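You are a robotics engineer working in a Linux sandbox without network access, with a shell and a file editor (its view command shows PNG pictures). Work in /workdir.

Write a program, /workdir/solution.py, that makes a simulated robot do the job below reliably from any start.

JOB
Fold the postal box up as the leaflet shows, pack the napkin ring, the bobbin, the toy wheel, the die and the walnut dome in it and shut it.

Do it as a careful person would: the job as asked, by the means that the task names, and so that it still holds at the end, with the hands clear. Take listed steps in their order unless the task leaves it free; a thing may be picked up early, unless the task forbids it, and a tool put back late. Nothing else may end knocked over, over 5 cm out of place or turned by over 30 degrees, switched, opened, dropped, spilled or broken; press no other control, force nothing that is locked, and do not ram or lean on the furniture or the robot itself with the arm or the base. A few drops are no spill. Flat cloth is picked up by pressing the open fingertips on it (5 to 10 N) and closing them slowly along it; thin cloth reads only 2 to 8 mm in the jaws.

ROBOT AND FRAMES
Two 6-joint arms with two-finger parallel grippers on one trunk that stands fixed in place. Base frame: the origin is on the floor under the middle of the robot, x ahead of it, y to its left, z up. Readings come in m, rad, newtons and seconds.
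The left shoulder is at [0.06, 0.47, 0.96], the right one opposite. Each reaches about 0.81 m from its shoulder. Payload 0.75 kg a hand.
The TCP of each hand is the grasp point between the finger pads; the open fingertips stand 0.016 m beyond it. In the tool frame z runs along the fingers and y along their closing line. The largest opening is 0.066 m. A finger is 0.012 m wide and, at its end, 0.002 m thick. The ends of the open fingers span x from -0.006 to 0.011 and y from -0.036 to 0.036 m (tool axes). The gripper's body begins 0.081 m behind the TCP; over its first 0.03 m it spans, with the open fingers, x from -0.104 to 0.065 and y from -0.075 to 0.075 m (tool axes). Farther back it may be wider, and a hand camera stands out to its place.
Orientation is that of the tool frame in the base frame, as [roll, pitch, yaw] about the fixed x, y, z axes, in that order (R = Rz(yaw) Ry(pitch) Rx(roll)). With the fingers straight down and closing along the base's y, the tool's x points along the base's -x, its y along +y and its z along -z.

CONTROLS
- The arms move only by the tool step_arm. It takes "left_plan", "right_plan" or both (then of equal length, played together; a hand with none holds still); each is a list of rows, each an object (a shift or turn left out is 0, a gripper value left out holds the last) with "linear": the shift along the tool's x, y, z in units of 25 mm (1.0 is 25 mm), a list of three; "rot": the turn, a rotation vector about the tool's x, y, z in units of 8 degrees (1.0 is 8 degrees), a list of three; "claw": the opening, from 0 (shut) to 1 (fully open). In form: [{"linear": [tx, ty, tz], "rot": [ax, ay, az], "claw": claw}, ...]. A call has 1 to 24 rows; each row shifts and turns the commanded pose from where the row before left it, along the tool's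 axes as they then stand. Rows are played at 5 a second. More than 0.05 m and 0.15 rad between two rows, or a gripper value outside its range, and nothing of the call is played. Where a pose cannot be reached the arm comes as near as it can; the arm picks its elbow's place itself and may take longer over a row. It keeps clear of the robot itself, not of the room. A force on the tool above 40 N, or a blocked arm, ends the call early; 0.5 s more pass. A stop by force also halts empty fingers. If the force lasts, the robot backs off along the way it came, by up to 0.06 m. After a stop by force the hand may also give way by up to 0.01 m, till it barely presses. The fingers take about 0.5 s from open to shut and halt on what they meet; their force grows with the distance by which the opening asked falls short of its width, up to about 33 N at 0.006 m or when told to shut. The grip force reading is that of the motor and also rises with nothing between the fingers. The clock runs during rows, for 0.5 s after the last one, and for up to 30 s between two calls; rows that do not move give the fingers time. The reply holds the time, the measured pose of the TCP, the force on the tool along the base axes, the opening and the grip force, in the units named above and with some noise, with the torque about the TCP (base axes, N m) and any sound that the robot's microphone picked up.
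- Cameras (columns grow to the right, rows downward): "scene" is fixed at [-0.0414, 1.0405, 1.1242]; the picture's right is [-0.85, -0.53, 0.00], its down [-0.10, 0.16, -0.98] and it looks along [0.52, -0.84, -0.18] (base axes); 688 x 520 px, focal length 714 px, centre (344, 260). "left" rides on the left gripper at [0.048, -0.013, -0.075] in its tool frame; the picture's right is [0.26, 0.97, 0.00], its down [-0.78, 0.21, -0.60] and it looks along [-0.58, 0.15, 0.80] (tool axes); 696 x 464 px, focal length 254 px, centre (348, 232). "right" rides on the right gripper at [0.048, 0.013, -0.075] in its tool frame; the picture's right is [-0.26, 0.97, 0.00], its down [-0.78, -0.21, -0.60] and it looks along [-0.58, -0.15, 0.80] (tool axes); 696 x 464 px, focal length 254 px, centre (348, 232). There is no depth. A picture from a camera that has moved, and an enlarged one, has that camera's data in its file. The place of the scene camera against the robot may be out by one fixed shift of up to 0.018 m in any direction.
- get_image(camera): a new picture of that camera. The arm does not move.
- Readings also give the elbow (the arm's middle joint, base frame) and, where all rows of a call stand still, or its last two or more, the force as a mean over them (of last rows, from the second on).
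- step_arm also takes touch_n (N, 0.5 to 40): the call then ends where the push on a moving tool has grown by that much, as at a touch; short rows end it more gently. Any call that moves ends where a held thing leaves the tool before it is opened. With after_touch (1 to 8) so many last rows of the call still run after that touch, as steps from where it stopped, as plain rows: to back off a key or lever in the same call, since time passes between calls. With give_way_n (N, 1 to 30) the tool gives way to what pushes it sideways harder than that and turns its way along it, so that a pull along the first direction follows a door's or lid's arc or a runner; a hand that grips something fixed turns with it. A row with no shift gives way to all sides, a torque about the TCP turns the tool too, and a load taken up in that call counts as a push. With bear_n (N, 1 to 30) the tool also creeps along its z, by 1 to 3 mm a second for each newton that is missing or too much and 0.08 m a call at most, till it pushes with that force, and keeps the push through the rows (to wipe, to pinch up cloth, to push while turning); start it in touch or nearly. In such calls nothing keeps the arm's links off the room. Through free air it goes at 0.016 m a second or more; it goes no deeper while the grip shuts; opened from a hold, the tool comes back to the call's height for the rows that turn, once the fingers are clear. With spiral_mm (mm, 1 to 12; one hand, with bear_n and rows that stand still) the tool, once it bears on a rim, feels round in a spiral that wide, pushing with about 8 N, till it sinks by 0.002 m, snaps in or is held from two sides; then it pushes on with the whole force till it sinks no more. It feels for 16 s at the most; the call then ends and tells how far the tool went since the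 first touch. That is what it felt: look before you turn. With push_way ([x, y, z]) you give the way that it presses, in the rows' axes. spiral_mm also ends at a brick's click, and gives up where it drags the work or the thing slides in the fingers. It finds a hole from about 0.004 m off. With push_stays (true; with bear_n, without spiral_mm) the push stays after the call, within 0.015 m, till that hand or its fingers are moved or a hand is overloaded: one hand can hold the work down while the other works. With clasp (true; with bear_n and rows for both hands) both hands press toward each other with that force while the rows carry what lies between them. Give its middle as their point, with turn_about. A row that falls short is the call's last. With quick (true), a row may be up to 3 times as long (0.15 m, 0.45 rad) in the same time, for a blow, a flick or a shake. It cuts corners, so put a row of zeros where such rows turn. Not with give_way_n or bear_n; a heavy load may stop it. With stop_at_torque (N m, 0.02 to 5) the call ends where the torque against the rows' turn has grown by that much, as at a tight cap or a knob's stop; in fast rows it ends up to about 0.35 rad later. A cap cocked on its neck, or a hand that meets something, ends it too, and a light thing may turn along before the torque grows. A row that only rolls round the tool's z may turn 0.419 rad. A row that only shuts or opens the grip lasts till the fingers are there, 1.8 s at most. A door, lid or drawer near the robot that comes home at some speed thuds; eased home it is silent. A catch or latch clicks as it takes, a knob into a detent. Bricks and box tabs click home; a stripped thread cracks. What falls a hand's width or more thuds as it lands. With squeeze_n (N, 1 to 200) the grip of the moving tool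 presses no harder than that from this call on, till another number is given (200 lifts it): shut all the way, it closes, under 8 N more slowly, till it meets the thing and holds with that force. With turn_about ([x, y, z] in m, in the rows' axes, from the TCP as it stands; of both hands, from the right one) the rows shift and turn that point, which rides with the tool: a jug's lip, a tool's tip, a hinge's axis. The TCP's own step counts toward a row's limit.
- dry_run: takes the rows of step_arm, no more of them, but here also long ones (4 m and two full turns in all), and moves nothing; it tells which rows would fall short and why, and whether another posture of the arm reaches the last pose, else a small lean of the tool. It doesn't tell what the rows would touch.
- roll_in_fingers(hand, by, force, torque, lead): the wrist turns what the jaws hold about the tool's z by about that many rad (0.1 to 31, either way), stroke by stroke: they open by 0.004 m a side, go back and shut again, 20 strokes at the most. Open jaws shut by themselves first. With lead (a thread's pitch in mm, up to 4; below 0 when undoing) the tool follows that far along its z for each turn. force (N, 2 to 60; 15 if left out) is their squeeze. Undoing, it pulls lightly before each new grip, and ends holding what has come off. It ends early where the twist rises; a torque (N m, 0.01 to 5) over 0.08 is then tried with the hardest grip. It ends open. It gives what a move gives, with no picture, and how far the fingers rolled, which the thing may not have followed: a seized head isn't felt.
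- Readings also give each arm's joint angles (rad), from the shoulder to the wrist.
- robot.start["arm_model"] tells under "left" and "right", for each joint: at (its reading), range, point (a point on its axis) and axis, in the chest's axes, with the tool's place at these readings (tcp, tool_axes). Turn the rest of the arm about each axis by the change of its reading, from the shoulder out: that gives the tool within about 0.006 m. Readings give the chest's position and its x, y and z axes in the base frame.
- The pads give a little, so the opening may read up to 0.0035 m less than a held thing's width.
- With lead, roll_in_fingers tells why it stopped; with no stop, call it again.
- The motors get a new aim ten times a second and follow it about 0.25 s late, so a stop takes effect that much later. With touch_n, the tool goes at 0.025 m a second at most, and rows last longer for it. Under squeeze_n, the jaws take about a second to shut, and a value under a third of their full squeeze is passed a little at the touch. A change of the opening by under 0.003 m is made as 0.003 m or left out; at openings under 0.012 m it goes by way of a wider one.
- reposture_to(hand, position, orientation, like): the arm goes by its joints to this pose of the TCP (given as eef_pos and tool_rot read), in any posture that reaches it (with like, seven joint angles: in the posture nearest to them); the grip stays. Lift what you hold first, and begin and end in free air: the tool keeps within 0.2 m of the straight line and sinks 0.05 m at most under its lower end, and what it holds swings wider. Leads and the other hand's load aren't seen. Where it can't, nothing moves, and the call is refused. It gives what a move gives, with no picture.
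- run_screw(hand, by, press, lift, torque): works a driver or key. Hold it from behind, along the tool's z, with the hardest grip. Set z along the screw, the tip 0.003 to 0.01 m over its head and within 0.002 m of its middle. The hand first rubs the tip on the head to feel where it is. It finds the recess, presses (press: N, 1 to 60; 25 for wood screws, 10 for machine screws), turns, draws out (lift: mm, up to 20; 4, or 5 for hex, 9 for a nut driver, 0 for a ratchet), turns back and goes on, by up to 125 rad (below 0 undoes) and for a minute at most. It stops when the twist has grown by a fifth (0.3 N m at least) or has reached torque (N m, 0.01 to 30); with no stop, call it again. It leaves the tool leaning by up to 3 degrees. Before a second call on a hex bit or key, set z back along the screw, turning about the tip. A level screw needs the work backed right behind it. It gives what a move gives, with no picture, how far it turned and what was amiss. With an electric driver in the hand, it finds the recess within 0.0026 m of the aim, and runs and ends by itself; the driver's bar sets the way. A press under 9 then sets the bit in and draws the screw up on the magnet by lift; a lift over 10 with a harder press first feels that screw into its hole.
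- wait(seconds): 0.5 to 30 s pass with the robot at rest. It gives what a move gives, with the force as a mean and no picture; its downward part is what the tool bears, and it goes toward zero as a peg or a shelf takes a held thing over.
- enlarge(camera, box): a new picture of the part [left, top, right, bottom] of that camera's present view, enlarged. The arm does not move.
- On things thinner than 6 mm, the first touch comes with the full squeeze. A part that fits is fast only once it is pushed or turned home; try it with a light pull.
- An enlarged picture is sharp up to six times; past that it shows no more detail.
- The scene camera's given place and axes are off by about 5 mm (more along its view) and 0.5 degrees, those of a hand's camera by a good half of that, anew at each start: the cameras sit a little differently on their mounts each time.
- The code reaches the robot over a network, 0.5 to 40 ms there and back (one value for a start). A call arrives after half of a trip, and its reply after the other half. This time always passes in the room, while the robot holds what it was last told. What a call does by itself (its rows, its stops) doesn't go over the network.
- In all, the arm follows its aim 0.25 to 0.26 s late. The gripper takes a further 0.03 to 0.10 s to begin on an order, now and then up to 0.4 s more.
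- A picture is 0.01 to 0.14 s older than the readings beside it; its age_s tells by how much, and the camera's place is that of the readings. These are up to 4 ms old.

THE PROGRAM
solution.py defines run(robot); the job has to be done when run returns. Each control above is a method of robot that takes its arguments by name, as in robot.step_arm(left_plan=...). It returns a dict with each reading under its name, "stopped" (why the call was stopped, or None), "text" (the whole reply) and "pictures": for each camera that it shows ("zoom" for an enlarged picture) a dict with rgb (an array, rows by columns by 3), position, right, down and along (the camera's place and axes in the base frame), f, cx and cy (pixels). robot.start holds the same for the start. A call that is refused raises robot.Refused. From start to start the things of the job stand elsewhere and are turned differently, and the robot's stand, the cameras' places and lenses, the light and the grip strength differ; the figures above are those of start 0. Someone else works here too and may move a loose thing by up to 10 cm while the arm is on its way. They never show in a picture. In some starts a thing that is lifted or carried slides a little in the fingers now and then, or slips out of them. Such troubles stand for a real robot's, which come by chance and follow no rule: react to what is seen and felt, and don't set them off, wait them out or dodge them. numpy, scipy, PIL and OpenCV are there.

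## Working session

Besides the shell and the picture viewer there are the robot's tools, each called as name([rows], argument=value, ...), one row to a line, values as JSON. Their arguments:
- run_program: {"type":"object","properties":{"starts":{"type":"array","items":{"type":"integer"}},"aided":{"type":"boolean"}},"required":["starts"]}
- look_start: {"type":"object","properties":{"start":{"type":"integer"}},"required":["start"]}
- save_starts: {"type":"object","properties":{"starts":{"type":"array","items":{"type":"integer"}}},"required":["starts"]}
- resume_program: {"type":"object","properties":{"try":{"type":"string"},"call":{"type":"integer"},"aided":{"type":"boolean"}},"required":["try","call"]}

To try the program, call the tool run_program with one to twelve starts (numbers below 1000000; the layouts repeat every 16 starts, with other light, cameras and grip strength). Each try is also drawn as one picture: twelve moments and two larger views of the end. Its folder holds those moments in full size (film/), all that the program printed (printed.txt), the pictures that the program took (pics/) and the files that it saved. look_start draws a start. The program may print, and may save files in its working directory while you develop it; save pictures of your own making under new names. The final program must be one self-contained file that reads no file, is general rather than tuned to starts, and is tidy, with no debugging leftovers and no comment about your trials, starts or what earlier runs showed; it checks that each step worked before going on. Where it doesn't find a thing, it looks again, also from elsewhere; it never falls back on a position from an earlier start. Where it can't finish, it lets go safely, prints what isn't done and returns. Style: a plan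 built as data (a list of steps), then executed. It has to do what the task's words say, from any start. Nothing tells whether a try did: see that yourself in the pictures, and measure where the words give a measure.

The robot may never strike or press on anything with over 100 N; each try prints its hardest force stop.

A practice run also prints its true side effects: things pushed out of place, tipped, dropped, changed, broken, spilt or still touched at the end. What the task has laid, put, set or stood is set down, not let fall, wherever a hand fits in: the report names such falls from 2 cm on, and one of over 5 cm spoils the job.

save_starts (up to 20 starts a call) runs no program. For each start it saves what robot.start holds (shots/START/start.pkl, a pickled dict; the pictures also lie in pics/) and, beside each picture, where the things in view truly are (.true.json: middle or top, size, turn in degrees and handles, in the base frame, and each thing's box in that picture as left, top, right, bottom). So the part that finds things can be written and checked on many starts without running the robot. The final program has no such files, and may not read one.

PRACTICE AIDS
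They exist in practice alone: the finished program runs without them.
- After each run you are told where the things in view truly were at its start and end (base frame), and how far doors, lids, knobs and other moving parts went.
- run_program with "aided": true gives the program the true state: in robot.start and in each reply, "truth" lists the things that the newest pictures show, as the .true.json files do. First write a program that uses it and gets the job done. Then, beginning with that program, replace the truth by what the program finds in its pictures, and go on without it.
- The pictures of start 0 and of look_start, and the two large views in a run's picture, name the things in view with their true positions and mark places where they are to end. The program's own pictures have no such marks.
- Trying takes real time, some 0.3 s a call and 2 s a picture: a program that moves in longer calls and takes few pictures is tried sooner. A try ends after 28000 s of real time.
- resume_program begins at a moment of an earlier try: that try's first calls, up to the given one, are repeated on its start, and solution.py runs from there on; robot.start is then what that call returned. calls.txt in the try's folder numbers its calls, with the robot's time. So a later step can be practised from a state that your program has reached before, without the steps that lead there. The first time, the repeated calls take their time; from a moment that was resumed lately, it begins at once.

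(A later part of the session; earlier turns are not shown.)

```bash
cd /workdir && cat src/j_two.py | sed -n 1,340p
```

```text
# ---------------------------------------------------------------- steps for two hands
# The card springs back harder than the box is heavy, so one hand pins the box while the other works.

def pins(spots, solids, for_fingers, sides=range(0, 360, 30), slant=0):
    """Ways to pin the box with shut fingertips at one of these points (mm), leaning to and coming from one of these sides."""
    ways = []
    for spot, lean, side, yaw in product(spots, (0, 12, 22, 32, 41), sides, range(0, 360, 90)):
        if lean or side < sides[0] + 70:
            at = np.array(spot) * MM + UP * 4.8 * MM * sin(lean)
            pose = tool_at(at, leaning(lean * DEG, level(side * DEG)), level((side + yaw) * DEG), 0, 4 * MM)
            first = pose[0] - 0.06 * leaning(slant * DEG, level(side * DEG)), *pose[1:]
            way = Way([first, pose], (lean / 60) ** 2, [at * [1, 1, 0]])
            if way.room(solids, for_fingers) > 0:
                ways.append(way)
    return ways


def take_places(world, way, pose, force):
    """Bring the working hand to its first pose and pin the box with the other."""
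    holder = way.holders[0]
    above = world.to_base(holder.pose(0))
    if world.crowded(way.hand, pose) and world.crowded(holder.hand, above):
        world.rest(holder.hand)
    elif world.crowded(way.hand, pose):
        world.travel(holder.hand, above)
    world.travel(way.hand, pose)
    pin(world, holder, force)


def pin(world, way, force):
    arm = world.arms[way.hand]
    world.travel(arm.hand, world.to_base(way.pose(0)))
    world.look(arm.hand)
    pose = world.to_base(way.pose(1))
    arm.move([raised(pose, 10 * MM)], step=12 * MM, free=True)
    arm.settle(*raised(pose, 7 * MM)[:2], tries=1)
    arm.move([pose], step=4 * MM, rest=0)
    arm.bear(pose, force)
    arm.eased = 0
    note(world, arm, "pin")
    if arm.force[2] < 0.5 * force or arm.pose()[0][2] < pose[0][2] - 8 * MM:
        raise Failed("the box is not pinned")


def unpin(world, way):
    """Lift the pinning hand and draw it away from the other."""
    arm = world.arms[way.hand]
    p, R = arm.pose(arm.goal)
    away = unit(unit((p - arm.other.pose()[0]) * [1, 1, 0]) + 0.5 * unit((shoulder(arm.hand) - p) * [1, 1, 0]))
    back = box_frame(world.place)[1] @ (way.p[0] - way.p[1])
    for far in (1, 0.5, 0):
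        poses = [(p + step, R) for step in (UP * 0.012, back + away * 0.02 * far, back + UP * 0.015 + away * 0.07 * far)]
        ps = np.array([at for at, _ in poses])
        if joint_margin(arm.joints_for(ps, R)) > 0 and distance(placed(BODY, ps[1:], R), world.fixed).min() > 0.018:
            break
    arm.move(poses, step=20 * MM)


class Ear:
    """Take an ear by its faces and swing it in about its upright crease, then pinch it against the side wall."""

    tries = 3
    PEAK = 171

    def __init__(self, name):
        self.name, self.side = name, name.split()[0] + " side"
        self.what, self.panels = f"turn the {name} in", [self.side, name]
        self.u, self.v = 1 if "front" in name else -1, 1 if "right" in name else -1

    def done(self, world):
        return bend(world.angles, self.name) > 80

    def result(self, angles):
        return bent(angles, self.name, 88)

    def gripping(self, flip, lean, side, angle, lift=0.0, opening=0.0):
        E, t = panel_frames({self.side: side * DEG, self.name: angle * DEG})[self.name]
        R = axes(E @ (0, -self.v, 0), flip * E[:, 2]) @ turn(Y_ * lean * DEG)
        return E @ (self.u * 117, self.v * 105.5, 0) * MM + t - R @ TIP + UP * lift * MM, R, opening * MM

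    def pinching(self, flip, lean, angle, lift=0.0):
        """One finger behind the ear, which is at this angle, and the other outside the side wall."""
        frames = panel_frames({self.side: 85 * DEG, self.name: angle * DEG})
        (E, t), (wall, origin) = frames[self.name], frames[self.side]
        R = axes(wall @ (0, -self.v, 0), flip * wall[:, 2]) @ turn(Y_ * lean * DEG)
        finger = (finger_points(flip, (0, 20 / cos(lean))) - TIP) @ R.T @ E
        at = E @ (np.array([self.u * 111, self.v * 102.5, -1.5]) * MM - (finger[:, 0].mean(), 0, finger[:, 2].max())) + t
        opening = (at - origin) @ wall[:, 2] + np.interp(angle, (40, 80, 110, 150, 165), (30, 14, 7, 5, 1.5)) * MM
        return at - R @ (TIP + Y_ * flip * opening / 2) + UP * lift * MM, R, opening

    def leaving(self, flip, lean, opening, lift=0.0):
        """The outer finger keeps the side wall upright while the inner lets the ear go."""
        p, R, gap = self.pinching(flip, lean, self.PEAK, lift)
        return p + R[:, 1] * flip * (opening * MM - gap + 3 * MM) / 2, R, opening * MM

    def ways(self, angles):
        spots = [(u, v * self.v, 1.5) for u, v in ((-40 * self.u, 0), (165, -50), (-170, -50), (-260, -30))]
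        solids, ways = panel_solids(angles, 8 * MM), []
        holders = pins(spots, solids, panel_solids(angles, 4 * MM))
        before = np.array([holder.support[0, 0] > 0.083 * self.u for holder in holders])
        for *grip, role in product((1, -1), (0, 11, -11, 22, -22), ("front", "back")):
            way = Way([self.gripping(*grip, 87, -13, 45, 38), *(self.gripping(*grip, 87, a) for a in (-13, 20, 55, 90, 122)),
                       *(self.pinching(*grip, *at) for at in ((40, 30), (90,), (self.PEAK,))), self.leaving(*grip, 62, 45)],
                      (grip[1] / 45) ** 2, [(0.066 * self.u, 0.053 * self.v, 0)], grip=grip)
            if way.room(solids) > 0:
                ways.append(way.held_by(role, holders, allowed=before == (role == "back")))
        return ways

    def do(self, world, way):
        arm = world.arms[way.hand]
        take_places(world, way, world.to_base(self.gripping(*way.grip, 87, -13, 45, 38)), 22)
        world.look(arm.hand, self.panels)
        if bend(world.angles, self.name) < 50:
            self.swing(world, arm, way.grip)
        self.pinch(world, arm, way.grip)
        unpin(world, way.holders[0])
        world.angles = self.result(world.angles)
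        world.disturbed()
        world.inspect(arm.hand, self.panels)

    def swing(self, world, arm, grip):
        def at(*figures):
            return world.to_base(self.gripping(*grip, *figures))

        rest, start = bend(world.angles, self.side), bend(world.angles, self.name)
        side = np.clip(rest, 84, 87)
        arm.move([at(rest, start, 23, 38)], free=True)
        arm.move([at(rest, start, 0, 38)], free=True)
        arm.grip(0, squeeze_n=200)
        note(world, arm, "grip")
        if not 0.8 * MM < arm.width < 4.5 * MM:
            raise Failed("the ear is not in the fingers")
        arc = np.r_[np.linspace(start, 122, 18)[1:], np.linspace(122, 66, 8)[1:]]
        arm.move([at(side, a, 1) for a in arc], spin=8.3 * DEG, step=12 * MM, rest=0)
        arm.grip(24 * MM)
        arm.move([at(side, 66, 30, 24)], step=12 * MM, rest=0)
        world.angles = bent(world.angles, self.name, 60)

    def pinch(self, world, arm, grip):
        def at(*figures):
            return world.to_base(self.pinching(*grip, *figures))

        arm.move([at(38, 27)], spin=8 * DEG, step=10 * MM, free=True, squeeze_n=200)
        arm.move([at(38)], free=True)
        for arc in ((50, 65, 80, 95), (110, 125, 140), (152, 162, self.PEAK)):
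            arm.move([at(a) for a in arc], step=8 * MM)
            note(world, arm, f"ear {arc[-1]}", 2)
            if np.linalg.norm(arm.pose(arm.goal)[0] - arm.pose()[0]) > 16 * MM:
                raise Failed("the ear does not go round")
        arm.move([world.to_base(self.leaving(*grip, 62))], step=4 * MM)
        arm.move([world.to_base(self.leaving(*grip, 62, 45))], step=10 * MM)


FRONT = ["front wall", "wall top", "inner wall"]


def front_profile(front, top, inner):
    """Where the front wall, the wall's top and the inner wall end, outwards and upwards from the front crease."""
    slopes = np.cumsum([front, top, inner])
    return np.cumsum(np.c_[cos(slopes), sin(slopes)] * [[43], [7], [40]], 0)


def wedging(jaws, tilt, opening, edge):
    """Poses that bring the outer fingertip round a raised edge and behind it."""
    along, off = np.array([-sin(tilt), cos(tilt)]), np.array([cos(tilt), sin(tilt)])
    return [jaws.outer(tilt, opening, *np.maximum(edge + a * along + b * off, (-99, 1)))
            for a, b in ((52, 13), (14, 13), (-6, 13), (-19, 1.5))]


def wedge(world, arm, poses):
    """Go through the poses that wedging gives, from the first one on."""
    _, near, beside, behind = map(world.to_base, poses)
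    arm.move([near], step=8 * MM, free=True)
    arm.settle(*near[:2], tries=1)
    arm.move([beside, behind], step=4 * MM)
    note(world, arm, "wedged", 2)


class Bend:
    """Take the inner wall by its faces and lead it round, so that it or the front wall stays bent."""

    tries, panels = 3, FRONT

    def __init__(self, name, least, aim):
        self.name, self.least, self.aim, self.what = name, least, aim, f"bend the {name} to {least} degrees"

    def done(self, world):
        return bend(world.angles, self.name) >= self.least

    def result(self, angles):
        return bent(angles, self.name, self.aim)

    @staticmethod
    def held(jaws, front, slope, opening=0.0, up=-20.0):
        """The hold with the front wall and the inner wall at these slopes, and the tips so far from its edge."""
        edge = front_profile(front, 10, slope - front - 10)[-1]
        at = edge + up * np.array([cos(slope), sin(slope)]) + opening / 2 * np.array([sin(slope), -cos(slope)])
        return jaws.outer(slope - 90, opening, *at)

    def course(self, angles, most):
        """The two walls' slopes as the hand takes hold, at the most, and as it lets go."""
        front, fold = bend(angles, "front wall"), bend(angles, "inner wall")
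        if self.name == "inner wall":
            return (0, max(front + fold, 45)), (0, most), (0, springs_back(self.name, most))
        return (front, front + fold), (50, most), (self.aim, min(most, self.aim + fold))

    @staticmethod
    def approach(jaws, angles):
        slopes = [angles[name] / DEG for name in FRONT]
        return wedging(jaws, max(sum(slopes), 45) - 90, 36, front_profile(*slopes)[-1])

    def ways(self, angles):
        solids, ways = panel_solids(angles, 8 * MM, FRONT), []
        holders = pins([(-25, 0, 1.5), (-60, 0, 1.5)], solids, panel_solids(angles, 4 * MM))
        for most, along, flip, lean in product((120, 108), (0, 15, -15), (1, -1), range(-27, 28, 9)):
            jaws = Jaws("front wall", angles, along, flip, lean)
            down, (first, far, last) = self.approach(jaws, angles), self.course(angles, most)
            way = Way([down[0], down[-1], *(self.held(jaws, *at) for at in np.linspace(first, far, 3)),
                       self.held(jaws, *last, 26, 30)], (lean / 50) ** 2 + abs(along) / 200 + (120 - most) / 80,
                      [jaws.at + jaws.out * 0.045 * (self.name == "inner wall")], jaws=jaws, most=most)
            if way.room(solids) > 0:
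                ways.append(way.held_by("front", holders))
        return ways

    def do(self, world, way):
        arm, jaws = world.arms[way.hand], way.jaws
        take_places(world, way, world.to_base(self.approach(jaws, world.angles)[0]), 25)
        world.look(arm.hand, self.panels)
        wedge(world, arm, self.approach(jaws, world.angles))
        first, far, last = self.course(world.angles, way.most)
        arm.move([world.to_base(self.held(jaws, *first, 6))], step=4 * MM)
        arm.grip(0, squeeze_n=200)
        note(world, arm, "grip", 2)
        if not 0.8 * MM < arm.width < 5.5 * MM:
            raise Failed("the inner wall is not in the fingers")
        shove = level(world.place[2]) * 4 - UP * 16 if self.name == "inner wall" else (UP - level(world.place[2])) * 2
        for start, end, force in ((first, far, shove), (far, last, 0 * shove)):
            slopes = np.linspace(start, end, int(np.abs(np.subtract(end, start)).max() / 5) + 2)
            arm.play([(arm.joints_for(*world.to_base(self.held(jaws, *at))[:2]), 0.0, 0, 0, force) for at in slopes])
            note(world, arm, f"led {end}", 2)
        arm.grip(26 * MM)
        arm.move([world.to_base(self.held(jaws, *last, 26, 30))], step=12 * MM)
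        unpin(world, way.holders[0])
        world.angles = bent(world.angles, self.name, last[self.name == "inner wall"])
        world.disturbed()
        world.inspect(arm.hand, self.panels)


class Lock:
    """Sweep the front wall up with the outer fingertip and roll the inner wall over the ears with the inner."""

    tries, panels = 4, FRONT
    what = "lock the front wall"
    clicked = False

    def done(self, world):
        return self.clicked or bend(world.angles, "front wall") > 82 and bend(world.angles, "inner wall") > 166

    def result(self, angles):
        return {**angles, **dict.fromkeys([*FRONT, "right front ear", "left front ear"], 90 * DEG)}

    @staticmethod
    def approach(jaws, angles, tilt):
        corners = front_profile(*(angles[name] / DEG for name in FRONT))[:2]
        return wedging(jaws, tilt, 66, corners.mean(0) + (1.5, 0))

    @staticmethod
    def swept(jaws, tilt, angle):
        return jaws.outer(tilt, 66, 28 * cos(angle) + 1.5 * sin(angle), 28 * sin(angle))

    @staticmethod
    def hooked(jaws, tilt, angle):
        """The pose that holds the front wall upright and the inner wall at an angle to it."""
        top = np.interp(angle, (60, 140, 180), (22, 52, 90))
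        out, up = -7 * sin(top) - 28 * sin(angle) + 1.5 * cos(angle), 43 + 7 * cos(top) + 28 * cos(angle) + 1.5 * sin(angle)
        tilt = np.clip(np.arctan2(28 - up, 2.5 - out) / DEG, tilt, 5)
        return jaws.inner(tilt, (2.5 - out) / cos(tilt), out, up)

    def ways(self, angles):
        solids, ways = panel_solids(angles, 8 * MM, FRONT), []
        holders = pins([(0, 0, 1.5), (-20, 0, 1.5)], solids, panel_solids(angles, 4 * MM))
        pressers = pins([(84.5, v, 47.5) for v in (-62, 62)], solids, (), (90, 115, 245, 270), 48)
        pressers = [way for way in pressers if abs(way.R[0, 1, 1]) > 0.6]       # the tips' width lies across the ridge
        for tilt, along, flip, lean in product((-45, -37), (0, 22, -22), (1, -1), range(-36, 37, 9)):
            jaws = Jaws("front wall", angles, along, flip, lean)
            down, roll = self.approach(jaws, angles, tilt), [self.hooked(jaws, tilt, a) for a in (72, 105, 135, 178)]
            way = Way([down[0], *down[2:], self.swept(jaws, tilt, 87), *roll, raised(roll[-1], 0.06)],
                      (lean / 55) ** 2 + (tilt + 45) / 40 + abs(along) / 300, [jaws.at], jaws=jaws, tilt=tilt)
            if way.room(solids) > 0:
                ways.append(way.held_by("front", holders, slice(6)).held_by("front", pressers, slice(7, 8)))
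        return ways

    def do(self, world, way):
        arm, jaws, (holder, presser) = world.arms[way.hand], way.jaws, way.holders
        take_places(world, way, world.to_base(self.approach(jaws, world.angles, way.tilt)[0]), 25)
        world.look(arm.hand, self.panels)
        inwards = -box_frame(world.place)[1] @ jaws.out
        self.raise_wall(world, arm, way, inwards)
        start, arm.clicked = bend(world.angles, "inner wall"), False
        for a in (min(start, 80) - 8, 78, 91, 104, 116, 128, 140, 152, 168):
            if a == 116:
                unpin(world, holder)
            force = inwards * np.interp(a, (start - 5, start + 25), (7, 0)) - UP * np.interp(a, (start, start + 20), (0, 5))
            arm.trace([world.to_base(self.hooked(jaws, way.tilt, a))], -jaws.flip * (a < 135), force, squeeze_n=200)
            note(world, arm, f"roll {a:.0f}")
            if np.linalg.norm(arm.pose(arm.goal)[0] - arm.pose()[0]) > 16 * MM:
                raise Failed("the inner wall does not go over")
        world.angles = {**self.result(world.angles), "wall top": 48 * DEG, "inner wall": 120 * DEG}
        world.place[:2] += (inwards * (2.5 - jaws.tip(world, arm, 1)[0]) * MM)[:2]
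        world.disturbed(2 * MM, DEG)
        self.click(world, arm, presser)
        self.clicked, (p, R) = arm.clicked, arm.pose()
        arm.move([(p + UP * 0.085, R)], step=12 * MM)
        if not self.clicked:
            world.angles = bent({**world.angles, "front wall": 48 * DEG}, "inner wall", 92)
        world.disturbed(8 * MM, 3 * DEG)
        world.rest(holder.hand)
        if self.clicked:
            world.angles = self.result(world.angles)
        world.inspect(arm.hand, FRONT * (not self.clicked))

    def raise_wall(self, world, arm, way, inwards):
        jaws, start = way.jaws, bend(world.angles, "front wall")
        wedge(world, arm, self.approach(jaws, world.angles, way.tilt))
        for arc in ((8, 16, 24, 32, 40), (48, 55, 62, 68), (74, 79, 83), (86, 87)):
            force, arc = 7 * (inwards * sin(arc[-1]) + UP * cos(arc[-1])), [a for a in arc if a > start - 15]
            if arc:
                arm.trace([world.to_base(self.swept(jaws, way.tilt, a)) for a in arc], jaws.flip, force, most=5)
                note(world, arm, f"sweep {arc[-1]:.0f}")
        out, up = jaws.tip(world, arm, 1)
        note(world, arm, "upright", 2)
        if out > 14 or up > 40:
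            raise Failed("the front wall does not come up")

    @staticmethod
    def click(world, arm, presser):
        """Press on the wall's top with the other hand and work the fingers till the tabs click into their slots."""
        if arm.clicked:
```

```bash
cd /workdir && cat src/j_two.py | sed -n 340,660p
```

```text
        if arm.clicked:
            return arm.grip(26 * MM)
        with suppress(Failed):
            pin(world, presser, 29)
            for opening in (9.5, 14, 6, 14, 9.5, 14):
                note(world, arm, "pressed", 2)
                if arm.clicked:
                    break
                arm.grip(opening * MM)
                if opening > 10:
                    arm.other.bear(world.to_base(presser.pose(1)), 32, shares=(1,))
                    note(world, arm.other, "more")
        if arm.clicked:
            arm.grip(26 * MM)
        unpin(world, presser)
        arm.grip(26 * MM if arm.clicked else OPEN)


def lid_height(angles):
    """How high the lid's end is, mm."""
    return crease("lid flap", angles)[0][2] / MM


class Lift:
    """Take the lid by its flap and lift it, pulled taut, till its end stays off the table."""

    tries = 3
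    what = "lift the lid"
    panels = ["back wall", "lid", "lid flap"]

    def done(self, world):
        return lid_height(world.angles) > 32

    def result(self, angles):
        return {**angles, "back wall": 18 * DEG}

    @staticmethod
    def pose(angles, back, along, flip, lean, out=15.0, opening=0.0):
        """The hold on the flap: as the lid lies, or with the lid straight and the back wall at an angle."""
        E, t = panel_frames(angles if back is None else {**angles, "back wall": back * DEG, "lid": 0.0})["lid flap"]
        R = axes(E[:, 0], flip * E[:, 2]) @ turn(Y_ * lean * DEG)
        return E @ (-292.4 - out, along, 0) * MM + t - R @ TIP, R, opening * MM

    def ways(self, angles):
        solids = panel_solids(angles, 8 * MM)
        holders, ways = pins([(-25, 0, 1.5), (0, 0, 1.5)], solids, panel_solids(angles, 4 * MM)), []
        for top, along, flip, lean in product((60, 50), (0, 25, -25), (1, -1), (0, 12, -12, 24, -24)):
            grip = along, flip, lean
            way = Way([self.pose(angles, None, *grip, 65, 30), *(self.pose(angles, b, *grip) for b in (None, 25, top)),
                       self.pose(angles, top / 2 - 3, *grip, 65, 30)],
                      (lean / 45) ** 2 + abs(along) / 200 + (60 - top) / 50, [(-0.08, 0, 0)], grip=grip, top=top)
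            if way.room(solids) > 0:
                ways.append(way.held_by("back", holders))
        return ways

    def do(self, world, way):
        arm = world.arms[way.hand]

        def at(back, *more):
            return world.to_base(self.pose(world.angles, back, *way.grip, *more))

        take_places(world, way, at(None, 65, 30), 25)
        world.look(arm.hand, ["lid flap"])
        arm.move([at(None, 42, 30)], free=True)
        arm.move([at(None, 15, 30)], free=True)
        arm.grip(0, squeeze_n=200)
        note(world, arm, "grip", 2)
        if not 0.8 * MM < arm.width < 4.5 * MM:
            raise Failed("the flap is not in the fingers")
        rest, B = springs_back("back wall", way.top - 12), box_frame(world.place)[1]
        up = np.linspace(np.arcsin(lid_height(world.angles) / 206) / DEG, way.top, 16)[1:]
        for part, pull in ((up[:9], 9), (up[9:], 9), (np.linspace(way.top, rest, 7)[1:], 0)):
            arm.play([(arm.joints_for(*at(back)[:2]), 0.0, 0, 0, B @ (-cos(back), 0, sin(back)) * pull) for back in part])
            note(world, arm, f"lid {part[-1]:.0f}", 2)
        arm.grip(30 * MM)
        arm.move([at(rest, 65, 30)], step=12 * MM)
        unpin(world, way.holders[0])
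        world.angles = {**world.angles, "back wall": rest * DEG}
        world.disturbed()
        world.inspect(arm.hand, self.panels)


class Raise:
    """Push the lid from behind with shut fingertips till the back wall stands."""

    tries = 3
    what = "raise the back wall"
    panels = ["back wall", "lid"]

    def done(self, world):
        return lid_height(world.angles) > 75 and bend(world.angles, "back wall") > 22

    def result(self, angles):
        return {**angles, "back wall": 34 * DEG, "lid": 0.0}

    @staticmethod
    def pose(back, lid, flip, side, lean, off=0.0):
        """The pose that holds the lid at these angles, or stays so many mm behind it."""
        E, t = panel_frames({"back wall": back * DEG, "lid": lid * DEG})["lid"]
        slope, inset = min(lean - (11.5 if flip < 0 else 20), 90 - back - lid), np.interp(back + lid, (100, 140), (28, 95))
        at = E @ (-292.4, 0, -1.5) * MM + t + (inset * np.array([sin(slope), 0, -cos(slope)]) - off * X_) * MM
        R = turn(X_ * side * DEG) @ axes(leaning(lean * DEG, -X_), flip * Y_)
        return at - R @ (TIP - X_ * flip * 4.8 * MM), R, 6 * MM

    @staticmethod
    def course(angles):
        """The back wall's and the lid's angles along the way."""
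        back, lid = bend(angles, "back wall"), bend(angles, "lid")
        return np.linspace((back, lid), (88, max(lid, 11) + 10 * (lid > 20)), int((88 - back) / 5) + 2)

    def swings(self, angles, course, leans):
        """The hand's figures, poses and cost for each way to push the lid along a course."""
        for hand in product((1, -1), (0, 15, -15, 28, -28), leans):
            first = self.pose(*course[0], *hand, 32)
            poses = [raised(first, 0.05), first, *(self.pose(*step, *hand) for step in course[::-4][::-1])]
            yield hand, poses, (hand[1] / 55) ** 2 + (hand[2] < leans[0]) * 0.15 + (hand[0] > 0) * 0.1

    @staticmethod
    def passed(angles, course):
        return [solid for back, lid in course[::-4]
                for solid in panel_solids({**angles, "back wall": back * DEG, "lid": lid * DEG}, 10 * MM)]

    def ways(self, angles):
        course, solids = self.course(angles), panel_solids(angles, 6 * MM)
        holders = pins([(0, 0, 1.5), (25, 0, 1.5)], self.passed(angles, course), panel_solids(angles, 4 * MM))
        ways = [Way(poses, cost, [(-0.08, 0, 0), (0.08, 0, 0)], figures=hand)
                for hand, poses, cost in self.swings(angles, course, (34, 24))]
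        return [way.held_by("back", holders) for way in ways if way.room(solids) > 0]

    def push(self, world, way):
        """Pin the box and push the lid along its course. Gives the hand's poses as a function, and the last angles."""
        arm = world.arms[way.hand]

        def at(step, off=0.0):
            return world.to_base(self.pose(*step, *way.figures, off))

        course = self.course(world.angles)
        take_places(world, way, raised(at(course[0], 32), 0.05), 22)
        arm.move([at(course[0], 32)], step=10 * MM, free=True)
        for part in np.array_split(course, 2):
            arm.move([at(step) for step in part], step=16 * MM, rest=0)
            note(world, arm, f"swing {part[-1].round()}", 2)
        return at, course[-1]

    def do(self, world, way):
        arm, (at, last) = world.arms[way.hand], self.push(world, way)
        back = np.linspace(last, (42, 0), 9)[1:]
        arm.move([at(step) for step in back] + [at(back[-1], 15), raised(at(back[-1], 15), 0.05)], step=20 * MM)
        unpin(world, way.holders[0])
        world.angles = self.result(world.angles)
        world.disturbed()
        world.inspect(arm.hand, self.panels)


class Shut(Raise):
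    """Lay the lid over, brace the box from behind, and tuck the flap in. Its spring is what holds the lid."""

    what = "shut the lid"
    LEVEL = np.linspace((88, 48), (88, 70), 6)[1:]              # the lid's way on once the box is no longer pinned

    def done(self, world):
        return lid_height(world.angles) < 76

    def result(self, angles):
        return {**angles, **dict.fromkeys(["back wall", "lid", "lid flap"], 90 * DEG)}

    @staticmethod
    def laid(angles):
        """Whether the lid has been laid over before. Pushed again, it would bring its wings down behind the ears."""
        return bend(angles, "lid") > 27

    def course(self, angles):
        rising = Raise.course(angles)
        if self.laid(angles):
            return rising * [1, 0] + [0, bend(angles, "lid")]
        return np.vstack([rising, np.linspace(rising[-1], (88, 48), 8)[1:]])

    @staticmethod
    def bracing(flip, side, behind=0.0, up=0.0):
        """One fingertip on the table and the other at the back wall."""
        R = turn(X_ * side * DEG) @ axes(leaning(32 * DEG, -X_), flip * np.array([cos(32), 0, sin(32)]))
        at = np.array([-138.5 - behind, 0, up - 1.5 + 4.8 * abs(sin(side))]) * MM
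        at[1] -= 0.056 * flip * R[1, 1]
        return at - R @ (TIP - Y_ * flip * 0.028), R, 0.056

    @staticmethod
    def tucking(flip, lean, slope, beyond, off=0.0, dip=22.6, opening=52):
        """One fingertip on the lid, which has this slope, and the other before the flap, so far beyond its crease."""
        E, t = panel_frames({"back wall": 88 * DEG, "lid": (92 - slope) * DEG})["lid"]
        R = axes(E @ (sin(dip), 0, cos(dip)), flip * E @ (-cos(dip), 0, sin(dip))) @ turn(Y_ * lean * DEG)
        at = E @ (-244.4 - beyond, 0, -1.5 - off - 4.8 * abs(sin(lean))) * MM + t
        return at - R @ (TIP - Y_ * flip * opening * MM / 2), R, opening * MM

    @staticmethod
    def landing(slope, off=0.0):
        """The figures for tucking with which the hand stands upright over the lid."""
        return slope, 30, off, slope + 0.6, np.interp(slope, (22, 45), (52, 66))

    def ways(self, angles):
        course, solids, ways = self.course(angles), panel_solids(self.result(angles), 6 * MM), []
        holders = pins([(83.2, v, 44.5) for v in (0, 35, -35)], self.passed(angles, course),
                       panel_solids(angles, 4 * MM, FRONT + NAMES[1:7]))
        first = self.landing(92 - course[-1, 1] if self.laid(angles) else 22, 4)
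        tuckers = [Way([raised(self.tucking(*hand, *first), 0.04),
                        *(self.tucking(*hand, *at) for at in ((17, -5), (9, -5), (0, -5, 0, -6, 66), (17, 29)))],
                       (hand[1] / 55) ** 2, [(0.08, 0, 0)], figures=hand)
                   for hand in product((1, -1), range(-30, 31, 10))]
        for (hand, poses, cost), flip in product(self.swings(angles, course, (32,)), (1, -1)):
            n, brace = len(poses), (flip, hand[1] * 0.7)
            poses = [*poses, self.pose(*self.LEVEL[-1], *hand), self.bracing(*brace, 15, 50), self.bracing(*brace)]
            if self.laid(angles):
                n, poses = 3, [self.bracing(*brace, 35, 50), self.bracing(*brace, 35), poses[-1]]
            way = Way(poses, cost, [(-0.14, 0, 0), (0.08, 0, 0)], figures=hand, brace=brace)
            if way.room(solids) > 0:
                ways.append(way.held_by("back", holders, slice(n)).held_by("back", tuckers, slice(min(n, len(poses) - 1), None)))
        return ways

    def do(self, world, way):
        arm, (holder, tucker), laid = world.arms[way.hand], way.holders, self.laid(world.angles)

        def tucking(*figures):
            return world.to_base(self.tucking(*tucker.figures, *figures))

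        if laid:
            take_places(world, way, world.to_base(way.pose(0)), 22)
            self.brace(world, arm, way, 35)
            unpin(world, holder)
        else:
            at, _ = self.push(world, way)
            unpin(world, holder)
            arm.move([at(step) for step in self.LEVEL], step=6 * MM)
            note(world, arm, "level", 2)
        world.angles = {**world.angles, "back wall": 88 * DEG, "lid": world.angles["lid"] if laid else 70 * DEG}
        world.disturbed(3 * MM, DEG)
        slope = 92 - bend(world.angles, "lid")
        world.travel(tucker.hand, raised(tucking(*self.landing(slope, 4)), 0.04))
        world.look(tucker.hand, ["lid", "lid flap"])
        arm.other.move([raised(tucking(*self.landing(slope, 4)), 0.01)], step=10 * MM, free=True)
        arm.other.move([*(tucking(*self.landing(s)) for s in np.linspace(slope, 22, 5)), tucking(17, 29)], step=6 * MM)
        note(world, arm.other, "on lid", 2)
        world.angles["lid"] = 75 * DEG
        if not laid:
            (p, R), forwards = arm.pose(arm.goal), level(world.place[2])
            arm.move([(p + UP * 0.015 - forwards * 0.008, R), (p + UP * 0.03 - forwards * 0.07, R)], step=12 * MM)
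            arm.swing(arm.joints_for(*world.to_base(self.bracing(*way.brace, 15, 50))[:2]), 0.056)
            self.brace(world, arm, way, 12)
        self.tuck(world, arm.other, tucking, tucker.figures[0])
        p, R = arm.pose()
        arm.move([(p + UP * 0.006, R), (p + UP * 0.07 - level(world.place[2]) * 0.03, R)], step=12 * MM)
        p, R = arm.other.pose()
        arm.other.move([(p + UP * 0.02, R)], step=3 * MM)
        note(world, arm.other, "off", 2)
        arm.other.move([(p + UP * 0.05 + level(world.place[2]) * 0.02, R)], step=8 * MM)
        world.angles = self.result(world.angles)
        world.disturbed()
        world.inspect(tucker.hand, self.panels)

    def brace(self, world, arm, way, behind):
        def at(*figures):
            return world.to_base(self.bracing(*way.brace, *figures))

        arm.move([at(behind, 7)], step=10 * MM, free=True)
        arm.settle(*at(behind - 10, 6)[:2], tries=1)
        arm.move([at(2, 6), at()], step=3 * MM, rest=0)
        arm.bear(at(), 24, -way.brace[0])
        note(world, arm, "braced", 2)
        world.shift(world.place + level(world.place[2]) * (world.point_in_box(arm.tip(way.brace[0]))[0] + 0.0895))

    @staticmethod
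    def tuck(world, arm, at, finger):
        back = -level(world.place[2])
        for beyond, force in (((24, 18, 13), 1), ((9, 5), 4), ((1, -2), 6), ((-5,), 7)):
            arm.trace([at(17, b) for b in beyond], finger, back * force - UP * 1.5, most=9)
            note(world, arm, f"tuck {beyond[-1]}")
        arm.insist(at(17, -5), finger, back * 7 - UP * 1.5)
        note(world, arm, "tucked", 2)
        for slopes in ((15, 13, 11), (9,)):
            arm.trace([at(slope, -5) for slope in slopes], finger, back * 7 - UP * 1.5, most=9)
        arm.insist(at(9, -5), finger, back * 7 - UP * 1.5)
        note(world, arm, "entered", 2)
        arm.trim = np.zeros(6)
        arm.trace([at(9, -5, 0, dip, opening) for dip, opening in ((21, 56), (18, 61), (14, 66), (9, 66), (4, 66))],
                  -finger, -UP * 2, most=4)
        note(world, arm, "clear", 2)
        for slopes in ((7, 5, 3), (2, 1)):
            arm.trace([at(slope, -5, 0, slope - 6, 66) for slope in slopes], -finger, -UP * 5, most=6)
        arm.insist(at(1, -5, 0, -5, 66), -finger, -UP * 5)
        note(world, arm, "home", 2)


class Home:
    """Press the lid down till it is flush with the walls."""

    tries = 3
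    what = "press the lid home"
    panels = ["back wall", "lid"]

    def done(self, world):
        return lid_height(world.angles) < 49

    def result(self, angles):
        return {**angles, "back wall": 90 * DEG, "lid": 90 * DEG}

    def ways(self, angles):
        return pins([(40, v, 42.5) for v in (0, 25, -25)], panel_solids(angles, 8 * MM), ())

    def do(self, world, way):
        arm = world.arms[way.hand]
        world.travel(arm.hand, world.to_base(way.pose(0)))
        pose = world.to_base(way.pose(1))
        arm.settle(*raised(pose, 38 * MM)[:2], tries=1)
        for heights in (range(32, 7, -4), (6, 3, 0)):
            arm.trace([raised(pose, up * MM) for up in heights], 0, -UP * 4, most=6)
        arm.insist(pose, 0, -UP * 4)
        note(world, arm, "home", 2)
        arm.move([raised(pose, 0.02), raised(pose, 0.06)])
        world.angles = self.result(world.angles)
        world.disturbed(2 * MM, DEG)
        world.inspect(arm.hand, self.panels)
```

```bash
cd /workdir && cat src/d_arm.py src/e_space.py
```

```text
# ---------------------------------------------------------------- the arms

JOINTS = [0, 1, 3, 4, 5, 6]     # the six real joints among the seven readings
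STIFFNESS = np.array([140, 265, 250, 55, 170, 24])              # N m / rad
DRAG = np.array([2, 20, 6, 2.5, 3.5, 2.5]) * 1e-3               # lag of a joint that moves on, rad
PRESSED_DRAG = np.array([2, 10, 5, 3, 5, 3]) * 1e-3             # the same while a press takes the arm's weight
PRESSED_BIAS = np.array([0, 16, -6, 0, 0, 0]) * 1e-3
SLACK = np.array([1.2, 5, 6, 3.5, 4, 4]) * 1e-3                 # how much the lag differs from place to place
OPEN = 0.066                    # largest opening
TIP = np.array([2.75, 0, 16]) * MM                              # between the fingertips, tool frame


def shoulder(hand):
    return np.array([0.06, 0.47 if hand == "left" else -0.47, 0.96])


def forward(hand, q):
    """TCP, tool axes and Jacobian at these joint angles."""
    s = -1 if hand == "left" else 1
    p, R, points, spin = shoulder(hand), np.eye(3), [], []
    links = ((0, 0, 0), (0.06, 0, 0.3), (0, 0, 0.3), (0, 0, 0), (0, 0, 0), (0, 0, 0.2))
    for angle, axis, link in zip(q, (s * UP, Y_, Y_, s * UP, Y_, s * UP), links):
        points.append(p)
        spin.append(R @ axis)
        R = R @ turn(axis * angle)
        p = p + R @ link
    return p, R, np.vstack([np.cross(spin, p - np.array(points)).T, np.array(spin).T])


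def inverse(hand, p, R):
    """Joint angles (elbow up, wrist bent down) for tool poses; NaN where they are out of reach."""
    s = -1 if hand == "left" else 1
    w = p - 0.2 * R[..., 2] - shoulder(hand)
    r = np.hypot(w[..., 0], w[..., 1])
    far, upper, bend = np.hypot(r, w[..., 2]), np.hypot(0.06, 0.3), np.arctan2(0.06, 0.3)
    with np.errstate(invalid="ignore"):
        lift = np.arctan2(r, w[..., 2]) - np.arccos((upper ** 2 + far ** 2 - 0.09) / (2 * upper * far)) - bend
        elbow = np.pi - np.arccos((upper ** 2 + 0.09 - far ** 2) / (0.6 * upper)) + bend
    waist = np.arctan2(w[..., 1], w[..., 0])
    cw, sw, ce, se = np.cos(waist), np.sin(waist), np.cos(lift + elbow), np.sin(lift + elbow)
    forearm = np.stack([np.stack(row, -1) for row in (
        (cw * ce, sw * ce, -se), (-sw, cw, 0 * cw), (cw * se, sw * se, ce))], -2)
    M = forearm @ R
    return np.stack([s * waist, lift, elbow, s * np.arctan2(M[..., 1, 2], M[..., 0, 2]),
                     np.arccos(np.clip(M[..., 2, 2], -1, 1)), s * np.arctan2(M[..., 2, 1], -M[..., 2, 0])], -1)


def sag(q):
    """The lag that the arm's own weight causes."""
    return np.array([0, -8 - 22 * np.sin(q[1] + 0.2), -5, 0, 0, 0]) * 1e-3


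def force_of(J, lag):
    """The force that a lag of the three big joints stands for."""
    return np.linalg.solve(J[:3, :3].T, (STIFFNESS * lag)[:3])


class Arm:
    """One arm: its readings, its calibration, and moves that allow for its joints' friction."""

    def __init__(self, robot, hand, errors):
        self.robot, self.hand = robot, hand
        self.errors = errors    # joint offsets, tool shift, base shift, and what is left over near here
        self.clicked = False
        self.read(robot.start)
        self.doubt = np.diag(np.r_[np.zeros(6), SLACK ** 2])    # covariance of the command's shift and turn, and the bias
        self.guess_command(sag(self.q) / 2)
        self.goal = self.q.copy()
        self.opening = OPEN
        self.sense = np.zeros(6)                                # the way that each joint last moved
        self.bias = np.zeros(6)                                 # lag that is left in free air near here
        self.trim = np.zeros(6)                                 # lag that is left under a press
        self.boost = 0.0                                        # force that a press has fallen short by
        self.lead = np.zeros(6)                                 # how far the last aim lay beyond the goal
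        self.travel = 0.0
        self.eased = 0                                          # how often a pinning press was too hard and was eased
        self.mount = nominal_mount(hand)
        self.load = None                                        # the name and the width of what it carries
        self.other = None                                       # the other arm
        self.view = None                                        # a view with the open fingers in it

    def read(self, reply):
        h = self.hand
        R = Rotation.from_euler("xyz", reply[h + "_tool_rot"]).as_matrix()
        self.q = inverse(h, np.array(reply[h + "_eef_pos"]), R)
        joints = np.array(reply[h + "_joint angles"])[JOINTS]
        if not np.abs(self.q - joints).max() < 0.02:
            self.q = joints
        self.force = np.array(reply.get(h + "_mean force", reply[h + "_force"]))
        self.torque = np.array(reply[h + "_wrist_torque"])
        self.width = reply[h + "_grip_width"]
        self.squeeze = reply[h + "_finger_force"]
        self.clicked |= bool(re.search("heard:.*click", reply["text"]))

    def guess_command(self, lead):
        """Rows count from the robot's commanded pose, which is not told. It lies about so far beyond the joints."""
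        self.command = forward(self.hand, self.q + lead)[:2]
        self.doubt[:6] = self.doubt[:, :6] = 0
        self.doubt[:6, :6] = np.diag([4 * MM] * 3 + [0.015] * 3) ** 2

    def forget(self, share):
        """The bias holds less well, the farther the arm goes."""
        keep = np.r_[np.ones(6), np.full(6, np.exp(-share))]
        self.bias = self.bias * keep[6:]
        self.doubt = self.doubt * np.outer(keep, keep) + np.diag(np.r_[SLACK, SLACK] ** 2 * (1 - keep ** 2))

    def pose(self, q=None):
        """Best estimate of the true TCP and tool axes."""
        e = self.errors
        p, R, _ = forward(self.hand, (self.q if q is None else q) + e[:6])
        return p + R @ e[6:9] + e[9:12] + e[12:15], turn(e[15:18]) @ R

    def tip(self, finger=0):
        """Where a fingertip (1 or -1 along the tool's y), or the point between them, is."""
        p, R = self.pose()
        return p + R @ (TIP + Y_ * finger * self.width / 2)

    def joints_for(self, p, R):
        e = self.errors
        R = turn(-e[15:18]) @ R
        return inverse(self.hand, p - R @ e[6:9] - e[9:12] - e[12:15], R) - e[:6]

    def rows(self, q, opening, force=0.0, finger=0, shove=np.zeros(3)):
        """Rows that lead on to these joint angles, with what friction and a press on a fingertip ask for."""
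        change = q - self.goal
        self.sense = np.clip(self.sense + change / 0.002, -1, 1)
        self.travel += np.abs(change).max()
        self.forget(np.abs(change).max())
        self.goal = q
        _, R, J = forward(self.hand, q)
        lever = R @ (TIP + Y_ * finger * self.width / 2)
        aim = q + sag(q) + self.bias + self.trim + DRAG * self.sense
        if force:
            load = -J.T @ np.r_[UP, cross(lever, UP)] / STIFFNESS
            aim += min(force / 14, 1) * PRESSED_BIAS + (PRESSED_DRAG - DRAG) * self.sense
            aim += load * force + load * (self.boost + force_of(J, self.trim)[2]) * [1, 1, 1, 0, 0, 0]
        aim += J.T @ np.r_[shove, cross(lever, shove)] / STIFFNESS
        self.lead = aim - q
        return self.rows_to(*forward(self.hand, aim)[:2], opening)

    def rows_to(self, p, R, opening):
        (p0, R0), rows = self.command, []
        shift, spin = p - p0, turn_of(R0.T @ R)
        n = int(max(np.linalg.norm(shift) / 0.049, np.linalg.norm(spin) / 0.145)) + 1
        for k in range(n):
            rows.append({"linear": (R0.T @ shift / n / 0.025).tolist(), "rot": (spin / n / (8 * DEG)).tolist()})
            if opening != self.opening:
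                rows[-1]["claw"] = float(np.clip((self.opening + (opening - self.opening) * (k + 1) / n) / OPEN, 0, 1))
            R0 = R0 @ turn(spin / n)
        self.command, self.opening = (p, R), opening
        return rows

    def send(self, rows, **options):
        """Play rows and give the row that they were stopped in, if any. A stop leaves both arms without their aims."""
        reply, other = self.robot.step_arm(**{self.hand + "_plan": rows}, **options), self.other
        self.read(reply)
        other.read(reply)
        stopped, aim = reply["stopped"], other.command
        if stopped:
            self.goal, self.opening = self.q.copy(), self.width
            for arm in (self, other):
                arm.guess_command(sag(arm.q) / 2)
        elif any("out of reach" in key for key in reply):       # the aim has been cut short too
            short = np.linalg.norm(self.pose(self.goal)[0] - self.pose()[0])
            self.goal = self.q.copy()
            self.guess_command(self.lead)
            if short > 0.03:
                raise Stopped(f"the {self.hand} arm could not go on")
        if self.load and (self.width < self.load[1] - 5 * MM or "left the tool" in (stopped or "")):
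            name, self.load = self.load[0], None
            raise Failed(f"the {name} slipped out")
        if not stopped:
            return None
        if "left the tool" not in stopped:
            if f"({other.hand} hand)" not in stopped or other.eased > 2:
                other.goal = other.q.copy()
                raise Stopped(f"a move of the {self.hand} arm was {stopped}")
            other.eased, aim = other.eased + 1, raised(aim, 3 * MM)
        other.send(other.rows_to(*aim, other.opening))
        row = re.search(r"row (\d+)", stopped)
        return int(row[1]) if row else len(rows)

    def play(self, path, **options):
        """Go through a list of aims. Card that leaves the fingers is no reason to stay stopped."""
        path = list(path)
        while path:
            rows, ends = [], []
            while len(ends) < len(path) and len(rows) < 19:
                rows += self.rows(*path[len(ends)])
                ends.append(len(rows))
            row = self.send(rows, **options)
            del path[:len(ends) if row is None else np.searchsorted(ends, row)]

    def line(self, poses, opening, step, spin):
        """Joint angles and openings along straight lines through poses, each (p, R) or (p, R, opening)."""
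        (p0, R0), o0, path = self.pose(self.goal), self.opening, []
        for p, R, *given in poses:
            o = given[0] if given else o0 if opening is None else opening
            w = turn_of(R0.T @ R)
            n = int(max(np.linalg.norm(p - p0) / step, np.linalg.norm(w) / spin)) + 1
            for t in np.arange(1, n + 1) / n:
                q = self.joints_for(p0 + (p - p0) * t, R0 @ turn(w * t))
                if np.isnan(q).any():
                    raise Failed(f"out of the {self.hand} arm's reach")
                path.append((q, o if t == 1 else o0 + (o - o0) * t))
            p0, R0, o0 = p, R, o
        return path

    def learn(self, start):
        """After a move in free air, share the miss out between the bias and the command that is on record."""
        if np.linalg.norm(self.pose(self.goal)[0] - self.pose()[0]) > 0.028:
            self.goal = self.q.copy()
            self.guess_command(self.lead)
            raise Failed(f"the {self.hand} arm fell short")
        (p, _, J), centre, lever = forward(self.hand, self.q), shoulder(self.hand), np.eye(6)
        lever[:3, 3:] = -skew(p - centre)
        H = np.c_[-np.linalg.lstsq(J, lever, rcond=0.01)[0], np.eye(6)]
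        moved = (np.abs(self.q - start) > 0.004) & (np.abs(self.sense) == 1)
        noise = np.array([1.5, 3, 3, 2.5, 2.5, 2.5]) * np.where(moved, 1e-3, 2e-3)
        gain = self.doubt @ H.T @ np.linalg.inv(H @ self.doubt @ H.T + np.diag(noise ** 2))
        shift, spin, bias = np.split(gain @ np.clip(self.goal - self.q, -0.03, 0.03), [3, 6])
        self.command = centre + shift + turn(spin) @ (self.command[0] - centre), turn(spin) @ self.command[1]
        self.doubt = self.doubt - gain @ H @ self.doubt + np.diag([0.1 * MM] * 3 + [3e-4] * 3 + [0] * 6) ** 2
        self.bias = self.bias + bias
        self.forget(0.1)

    def move(self, poses, opening=None, step=6 * MM, spin=3 * DEG, rest=1, free=False, **options):
        """Go along straight lines through true tool poses."""
        start, path = self.q, self.line(poses, opening, step, spin)
        self.trim, self.boost = np.zeros(6), 0.0
        self.play(path + path[-1:] * rest, **options)
        if free:
            self.learn(start)

    def press(self, poses, force, finger=0, opening=None, step=6 * MM, spin=3 * DEG, shove=np.zeros(3), **options):
        """Go through poses while a fingertip bears down; what is amiss is made up for in the next call."""
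        if not self.trim.any():
            self.sense[1:3] = 0
        qs, openings = zip(*self.line(poses, opening, step, spin))
        if openings[-1] != self.opening:                        # the fingers answer a row sooner than the arm
            qs, openings = qs + qs[-1:], (self.opening,) + openings
        self.play([(q, o, force, finger, shove) for q, o in zip(qs, openings)], **options)
        self.adapt(force)

    def trace(self, poses, finger, shove, most=14.0, **options):
        """Go through poses against a load on a fingertip; what the arm is off by is made up for in the next call."""
        path = [(self.joints_for(p, R), opening, 0, finger, shove) for p, R, opening in poses]
        if np.isnan([step[0] for step in path]).any():
            raise Failed(f"out of the {self.hand} arm's reach")
        self.play(path + path[-1:], **options)
        self.trim = self.trim + 0.5 * (self.goal - self.q)
        self.trim *= min(1, most / np.linalg.norm(force_of(forward(self.hand, self.q)[2], self.trim)))

    def insist(self, pose, finger, shove, within=2 * MM, tries=3):
        """Keep at a pose till the fingertip is there."""
        for _ in range(tries):
            if np.linalg.norm(pose[0] + pose[1] @ (TIP + Y_ * finger * self.width / 2) - self.tip(finger)) < within:
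                break
            self.trace([pose], finger, shove)

    def bear(self, pose, force, finger=0, shares=(0.5, 0.85, 1)):
        """Build up a press at one pose. What the resting joints' friction holds back comes once they move."""
        for share in shares:
            self.press([pose], force * share, finger)
            self.boost = min(self.boost, 3)
            if self.force[2] > force - 2:
                break

    def adapt(self, force):
        J, miss = forward(self.hand, self.q)[2], self.goal - self.q
        miss -= np.linalg.lstsq(J, np.eye(6)[2] * (J[2] @ miss), rcond=0.01)[0]
        self.trim = np.clip(self.trim + 0.6 * miss, -0.06, 0.06)
        self.boost = np.clip(self.boost + 0.6 * (force - self.force[2]), -14, 14)

    def swing(self, postures, opening=None):
        """A move by the joints, in free air."""
        corners = np.array([self.goal, *np.atleast_2d(postures)])
        if np.isnan(corners).any():
            raise Failed(f"out of the {self.hand} arm's reach")
        start, self.trim = self.q, np.zeros(6)
        way = np.r_[0, np.cumsum((np.abs(np.diff(corners, axis=0)) * [1, 1, 1, 0.6, 0.6, 0.6]).max(1) + 1e-9)]
        n = int(way[-1] / 0.07) + 2
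        at = way[-1] * (1 - np.cos(np.pi * np.r_[1:n + 1, n] / n)) / 2
        opening = self.opening if opening is None else opening
        self.play([(np.array([np.interp(s, way, joint) for joint in corners.T]), opening) for s in at])
        self.learn(start)

    def settle(self, p, R, within=0.8 * MM, tries=3):
        """Come to rest at a pose in free air."""
        for _ in range(tries):
            self.move([(p, R)], free=True)
            now, axes_now = self.pose()
            if np.linalg.norm(now - p) < within and np.linalg.norm(turn_of(axes_now @ R.T)) < 0.7 * DEG:
                break

    def grip(self, opening, **options):
        for _ in range(2):
            if self.send([{"linear": [0, 0, 0], "claw": opening / OPEN}, {"linear": [0, 0, 0]}], **options) is None:
                break
        self.opening = opening


# ---------------------------------------------------------------- room for the arms
# A solid is (centre, axes, half sizes, radius of its upright corners).

HAND_BLOCKS = [((-20, 20), (-75, 75), (88, 125)),               # x, y and distance from the fingertips, mm: rail,
               ((20, 65), (-25, 25), (88, 125)),                # hand camera,
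               ((-75, -20), (-35, 35), (100, 130)),             # bracket,
               ((-120, -75), (-30, 30), (110, 155)),            # its end
               ((-35, 35), (-35, 35), (125, 216))]              # and wrist


def block(low, high, R=np.eye(3), origin=np.zeros(3), corner=0.0):
    low, high = np.array(low, float), np.array(high, float)
    return origin + R @ (low + high) / 2, R, np.abs(high - low) / 2, corner


def hand_points(step):
    grids = [np.meshgrid(*[np.linspace(a, b, int(np.ceil((b - a) / step)) + 1) for a, b in spans])
             for spans in HAND_BLOCKS]
    return (np.vstack([np.stack(g, -1).reshape(-1, 3) for g in grids]) * [1, 1, -1] + [0, 0, 16]) * MM


def finger_points(finger, heights):
    """Points round a shut finger (1 or -1 along the tool's y) at so many mm from its tip."""
    return np.array([(x, finger * y, 16 - h) for h in heights
                     for x in (max(-21, -2 - 0.36 * h), 2.7, min(18, 7.6 + 0.2 * h))
                     for y in (0.1 * h + 0.01, min(25, 2.7 + 0.43 * h))]) * MM


BODY, CORNERS = hand_points(22), hand_points(76)
FINGERS = np.vstack([finger_points(finger, range(0, 89, 8)) for finger in (1, -1)])
FINGER_CORNERS = [72 * s + 6 * h + k for s in (0, 1) for h in (0, 2, 4, 6, 8, 11) for k in (1, 5)]
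ROBOT = [block((-0.3, -0.61, 0.78), (0.183, 0.61, 0.846))]
ROBOT += [block((-0.03, y - 0.09, 0.84), (0.15, y + 0.09, 0.93), corner=0.09) for y in (0.47, -0.47)]


def placed(pts, p, R):
    """Points of the tool frame at each of many tool poses."""
    return p[..., None, :] + pts @ np.swapaxes(R, -1, -2)


def fingers_at(p, R, opening):
    return placed(FINGERS + np.sign(FINGERS) * Y_ * np.asarray(opening)[..., None, None] / 2, p, R)


def distance(pts, solids):
    """How far each point is from the nearest solid; below 0 inside one."""
    if pts.size > 60000:                                        # small batches stay in the processor's cache
        batches = np.array_split(pts.reshape(-1, 3), pts.size // 48000 + 1)
        return np.concatenate([distance(batch, solids) for batch in batches]).reshape(pts.shape[:-1])
    flat = np.ascontiguousarray(pts.reshape(-1, 3).T, "f4")
    least = np.ones(flat.shape[1], "f4")
    for centre, R, half, corner in solids:
        edge = np.float32(half - [corner, corner, 0])[:, None]
        x, y, z = np.abs(np.float32(R.T) @ flat - np.float32(centre @ R)[:, None]) - edge
        across = np.maximum(x, y)
        if corner:
            across = np.hypot(np.maximum(x, 0), np.maximum(y, 0)) + np.minimum(across, 0) - corner
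        least = np.minimum(least, np.maximum(across, z))
    return least.reshape(pts.shape[:-1])


def hand_solids(p, R, opening):
    fingers = ((-21, 18), (-opening / MM / 2 - 22, opening / MM / 2 + 22), (30, 88))
    tips = ((-12, 13), (-opening / MM / 2 - 12, opening / MM / 2 + 12), (0, 30))
    return [block(*((np.array(spans).T * [1, 1, -1] + [0, 0, 16]) * MM), R, p)
            for spans in [*HAND_BLOCKS, fingers, tips]]


def panel_solids(angles, thick, skip=()):
    """The panels that stand off the table, in the box frame."""
    solids = []
    for name, (R, t) in panel_frames(angles).items():
        poly = PANELS[name]["poly"]
        if name not in skip and (poly @ R[2, :2] + t[2]).max() > 6 * MM:
            solids.append(block((*poly.min(0), -thick), (*poly.max(0), thick), R, t))
    return solids


def link_points(hand, q, p, R):
    """Points along the middle of the forearm and the upper arm."""
    waist, lift = q[..., 0] * (-1 if hand == "left" else 1), q[..., 1]
    out = 0.06 * np.cos(lift) + 0.3 * np.sin(lift)
    elbow = np.stack([out * np.cos(waist), out * np.sin(waist), 0.3 * np.cos(lift) - 0.06 * np.sin(lift)], -1)
    wrist = p - 0.2 * R[..., 2] - shoulder(hand)
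    pts = [elbow + (wrist - elbow) * t for t in np.linspace(0, 1, 7)] + [elbow * 0.8, elbow * 0.6]
    return shoulder(hand) + np.stack(pts, -2)


def lifted(q, lift):
    """A posture changed by as much of a lift as keeps the wrist clear of the waist's axis."""
    for share in (1, 0.75, 0.5, 0.25, 0):
        _, upper, elbow, *_ = higher = q + share * lift
        if 0.06 * np.cos(upper) + 0.3 * (np.sin(upper) + np.sin(upper + elbow)) > 0.15:
            break
    return higher


def joint_margin(q):
    """How far a run of postures stays from the joints' ends and from where the arm is straight, rad."""
    low, high = np.array([-2.9, -1.6, 0.42, -2.9, 0.22, -2.95]), np.array([2.9, 1.15, 2.9, 2.9, 2.1, 2.95])
    margin = (np.minimum(q - low, high - q) * [1, 2, 1, 1, 1, 1]).min((-1, -2))
    leap = np.abs(np.diff(q, axis=-2)).max((-1, -2), initial=0)
    return np.where(leap < 2.2, np.nan_to_num(margin, nan=-1), -1)


def tool_at(at, along, closing, finger=0, opening=0.0):
    """The pose (p, R, opening) that puts a fingertip, or the point between the tips, at a place."""
    R = axes(np.array(along, float), np.array(closing, float))
    return np.array(at, float) - R @ (TIP + Y_ * finger * opening / 2), R, opening


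def level(angle):
    return np.array([np.cos(angle), np.sin(angle), 0.0])


def leaning(angle, towards):
    """The direction of the fingers when the hand leans by an angle towards a level direction."""
    return -UP * np.cos(angle) - towards * np.sin(angle)


def raised(pose, by):
    return (pose[0] + UP * by, *pose[1:])


class Way:
    """One way to do a step: the poses that the hand passes (box frame), its cost and its own figures."""

    def __init__(self, poses, cost, support=(), **figures):
        self.cost = cost
        self.support = np.array(support, float).reshape(-1, 3)  # points that need the table under them
        self.p, self.R, self.opening = (np.array(part) for part in zip(*poses))
        self.role = None                                        # which hand it is for: "left", "front" and so on
        self.helpers = []                                       # the other hand's tasks: its ways, which suit, and when
        fingers = fingers_at(self.p, self.R, self.opening)[:, FINGER_CORNERS]
        self.outline = np.vstack([*placed(CORNERS, self.p, self.R), *fingers]).astype("f4")
        self.last = np.vstack([placed(BODY[::3], self.p[-1], self.R[-1]), fingers[-1]]).astype("f4")
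        self.__dict__.update(figures)

    def pose(self, k):
        return self.p[k], self.R[k], self.opening[k]

    def room(self, solids, for_fingers=()):
        """The least gap of the hand's body to the table and to solids, and of its fingers to others."""
        body, fingers = placed(BODY, self.p, self.R), fingers_at(self.p, self.R, self.opening)
        return min(body[..., 2].min() - 8 * MM, distance(body, solids).min(), distance(fingers, for_fingers).min())

    def held_by(self, role, holders, during=slice(None), allowed=True):
        """Give the other hand a task, to be done in one of those ways that these poses keep clear of."""
        mine = [solid for k in np.arange(len(self.p))[during] for solid in hand_solids(*self.pose(k))]
        theirs = np.reshape([holder.last for holder in holders], (-1, *self.last.shape))
        near = cKDTree(self.p[during] - 0.1 * self.R[during, :, 2]).query(theirs[:, ::4])[0].min(1) < 0.19
        near[near] = distance(theirs[near], mine).min(1, initial=1) < 12 * MM
        self.role, self.helpers = role, [*self.helpers, (holders, np.flatnonzero(~near & allowed), during)]
        return self
```

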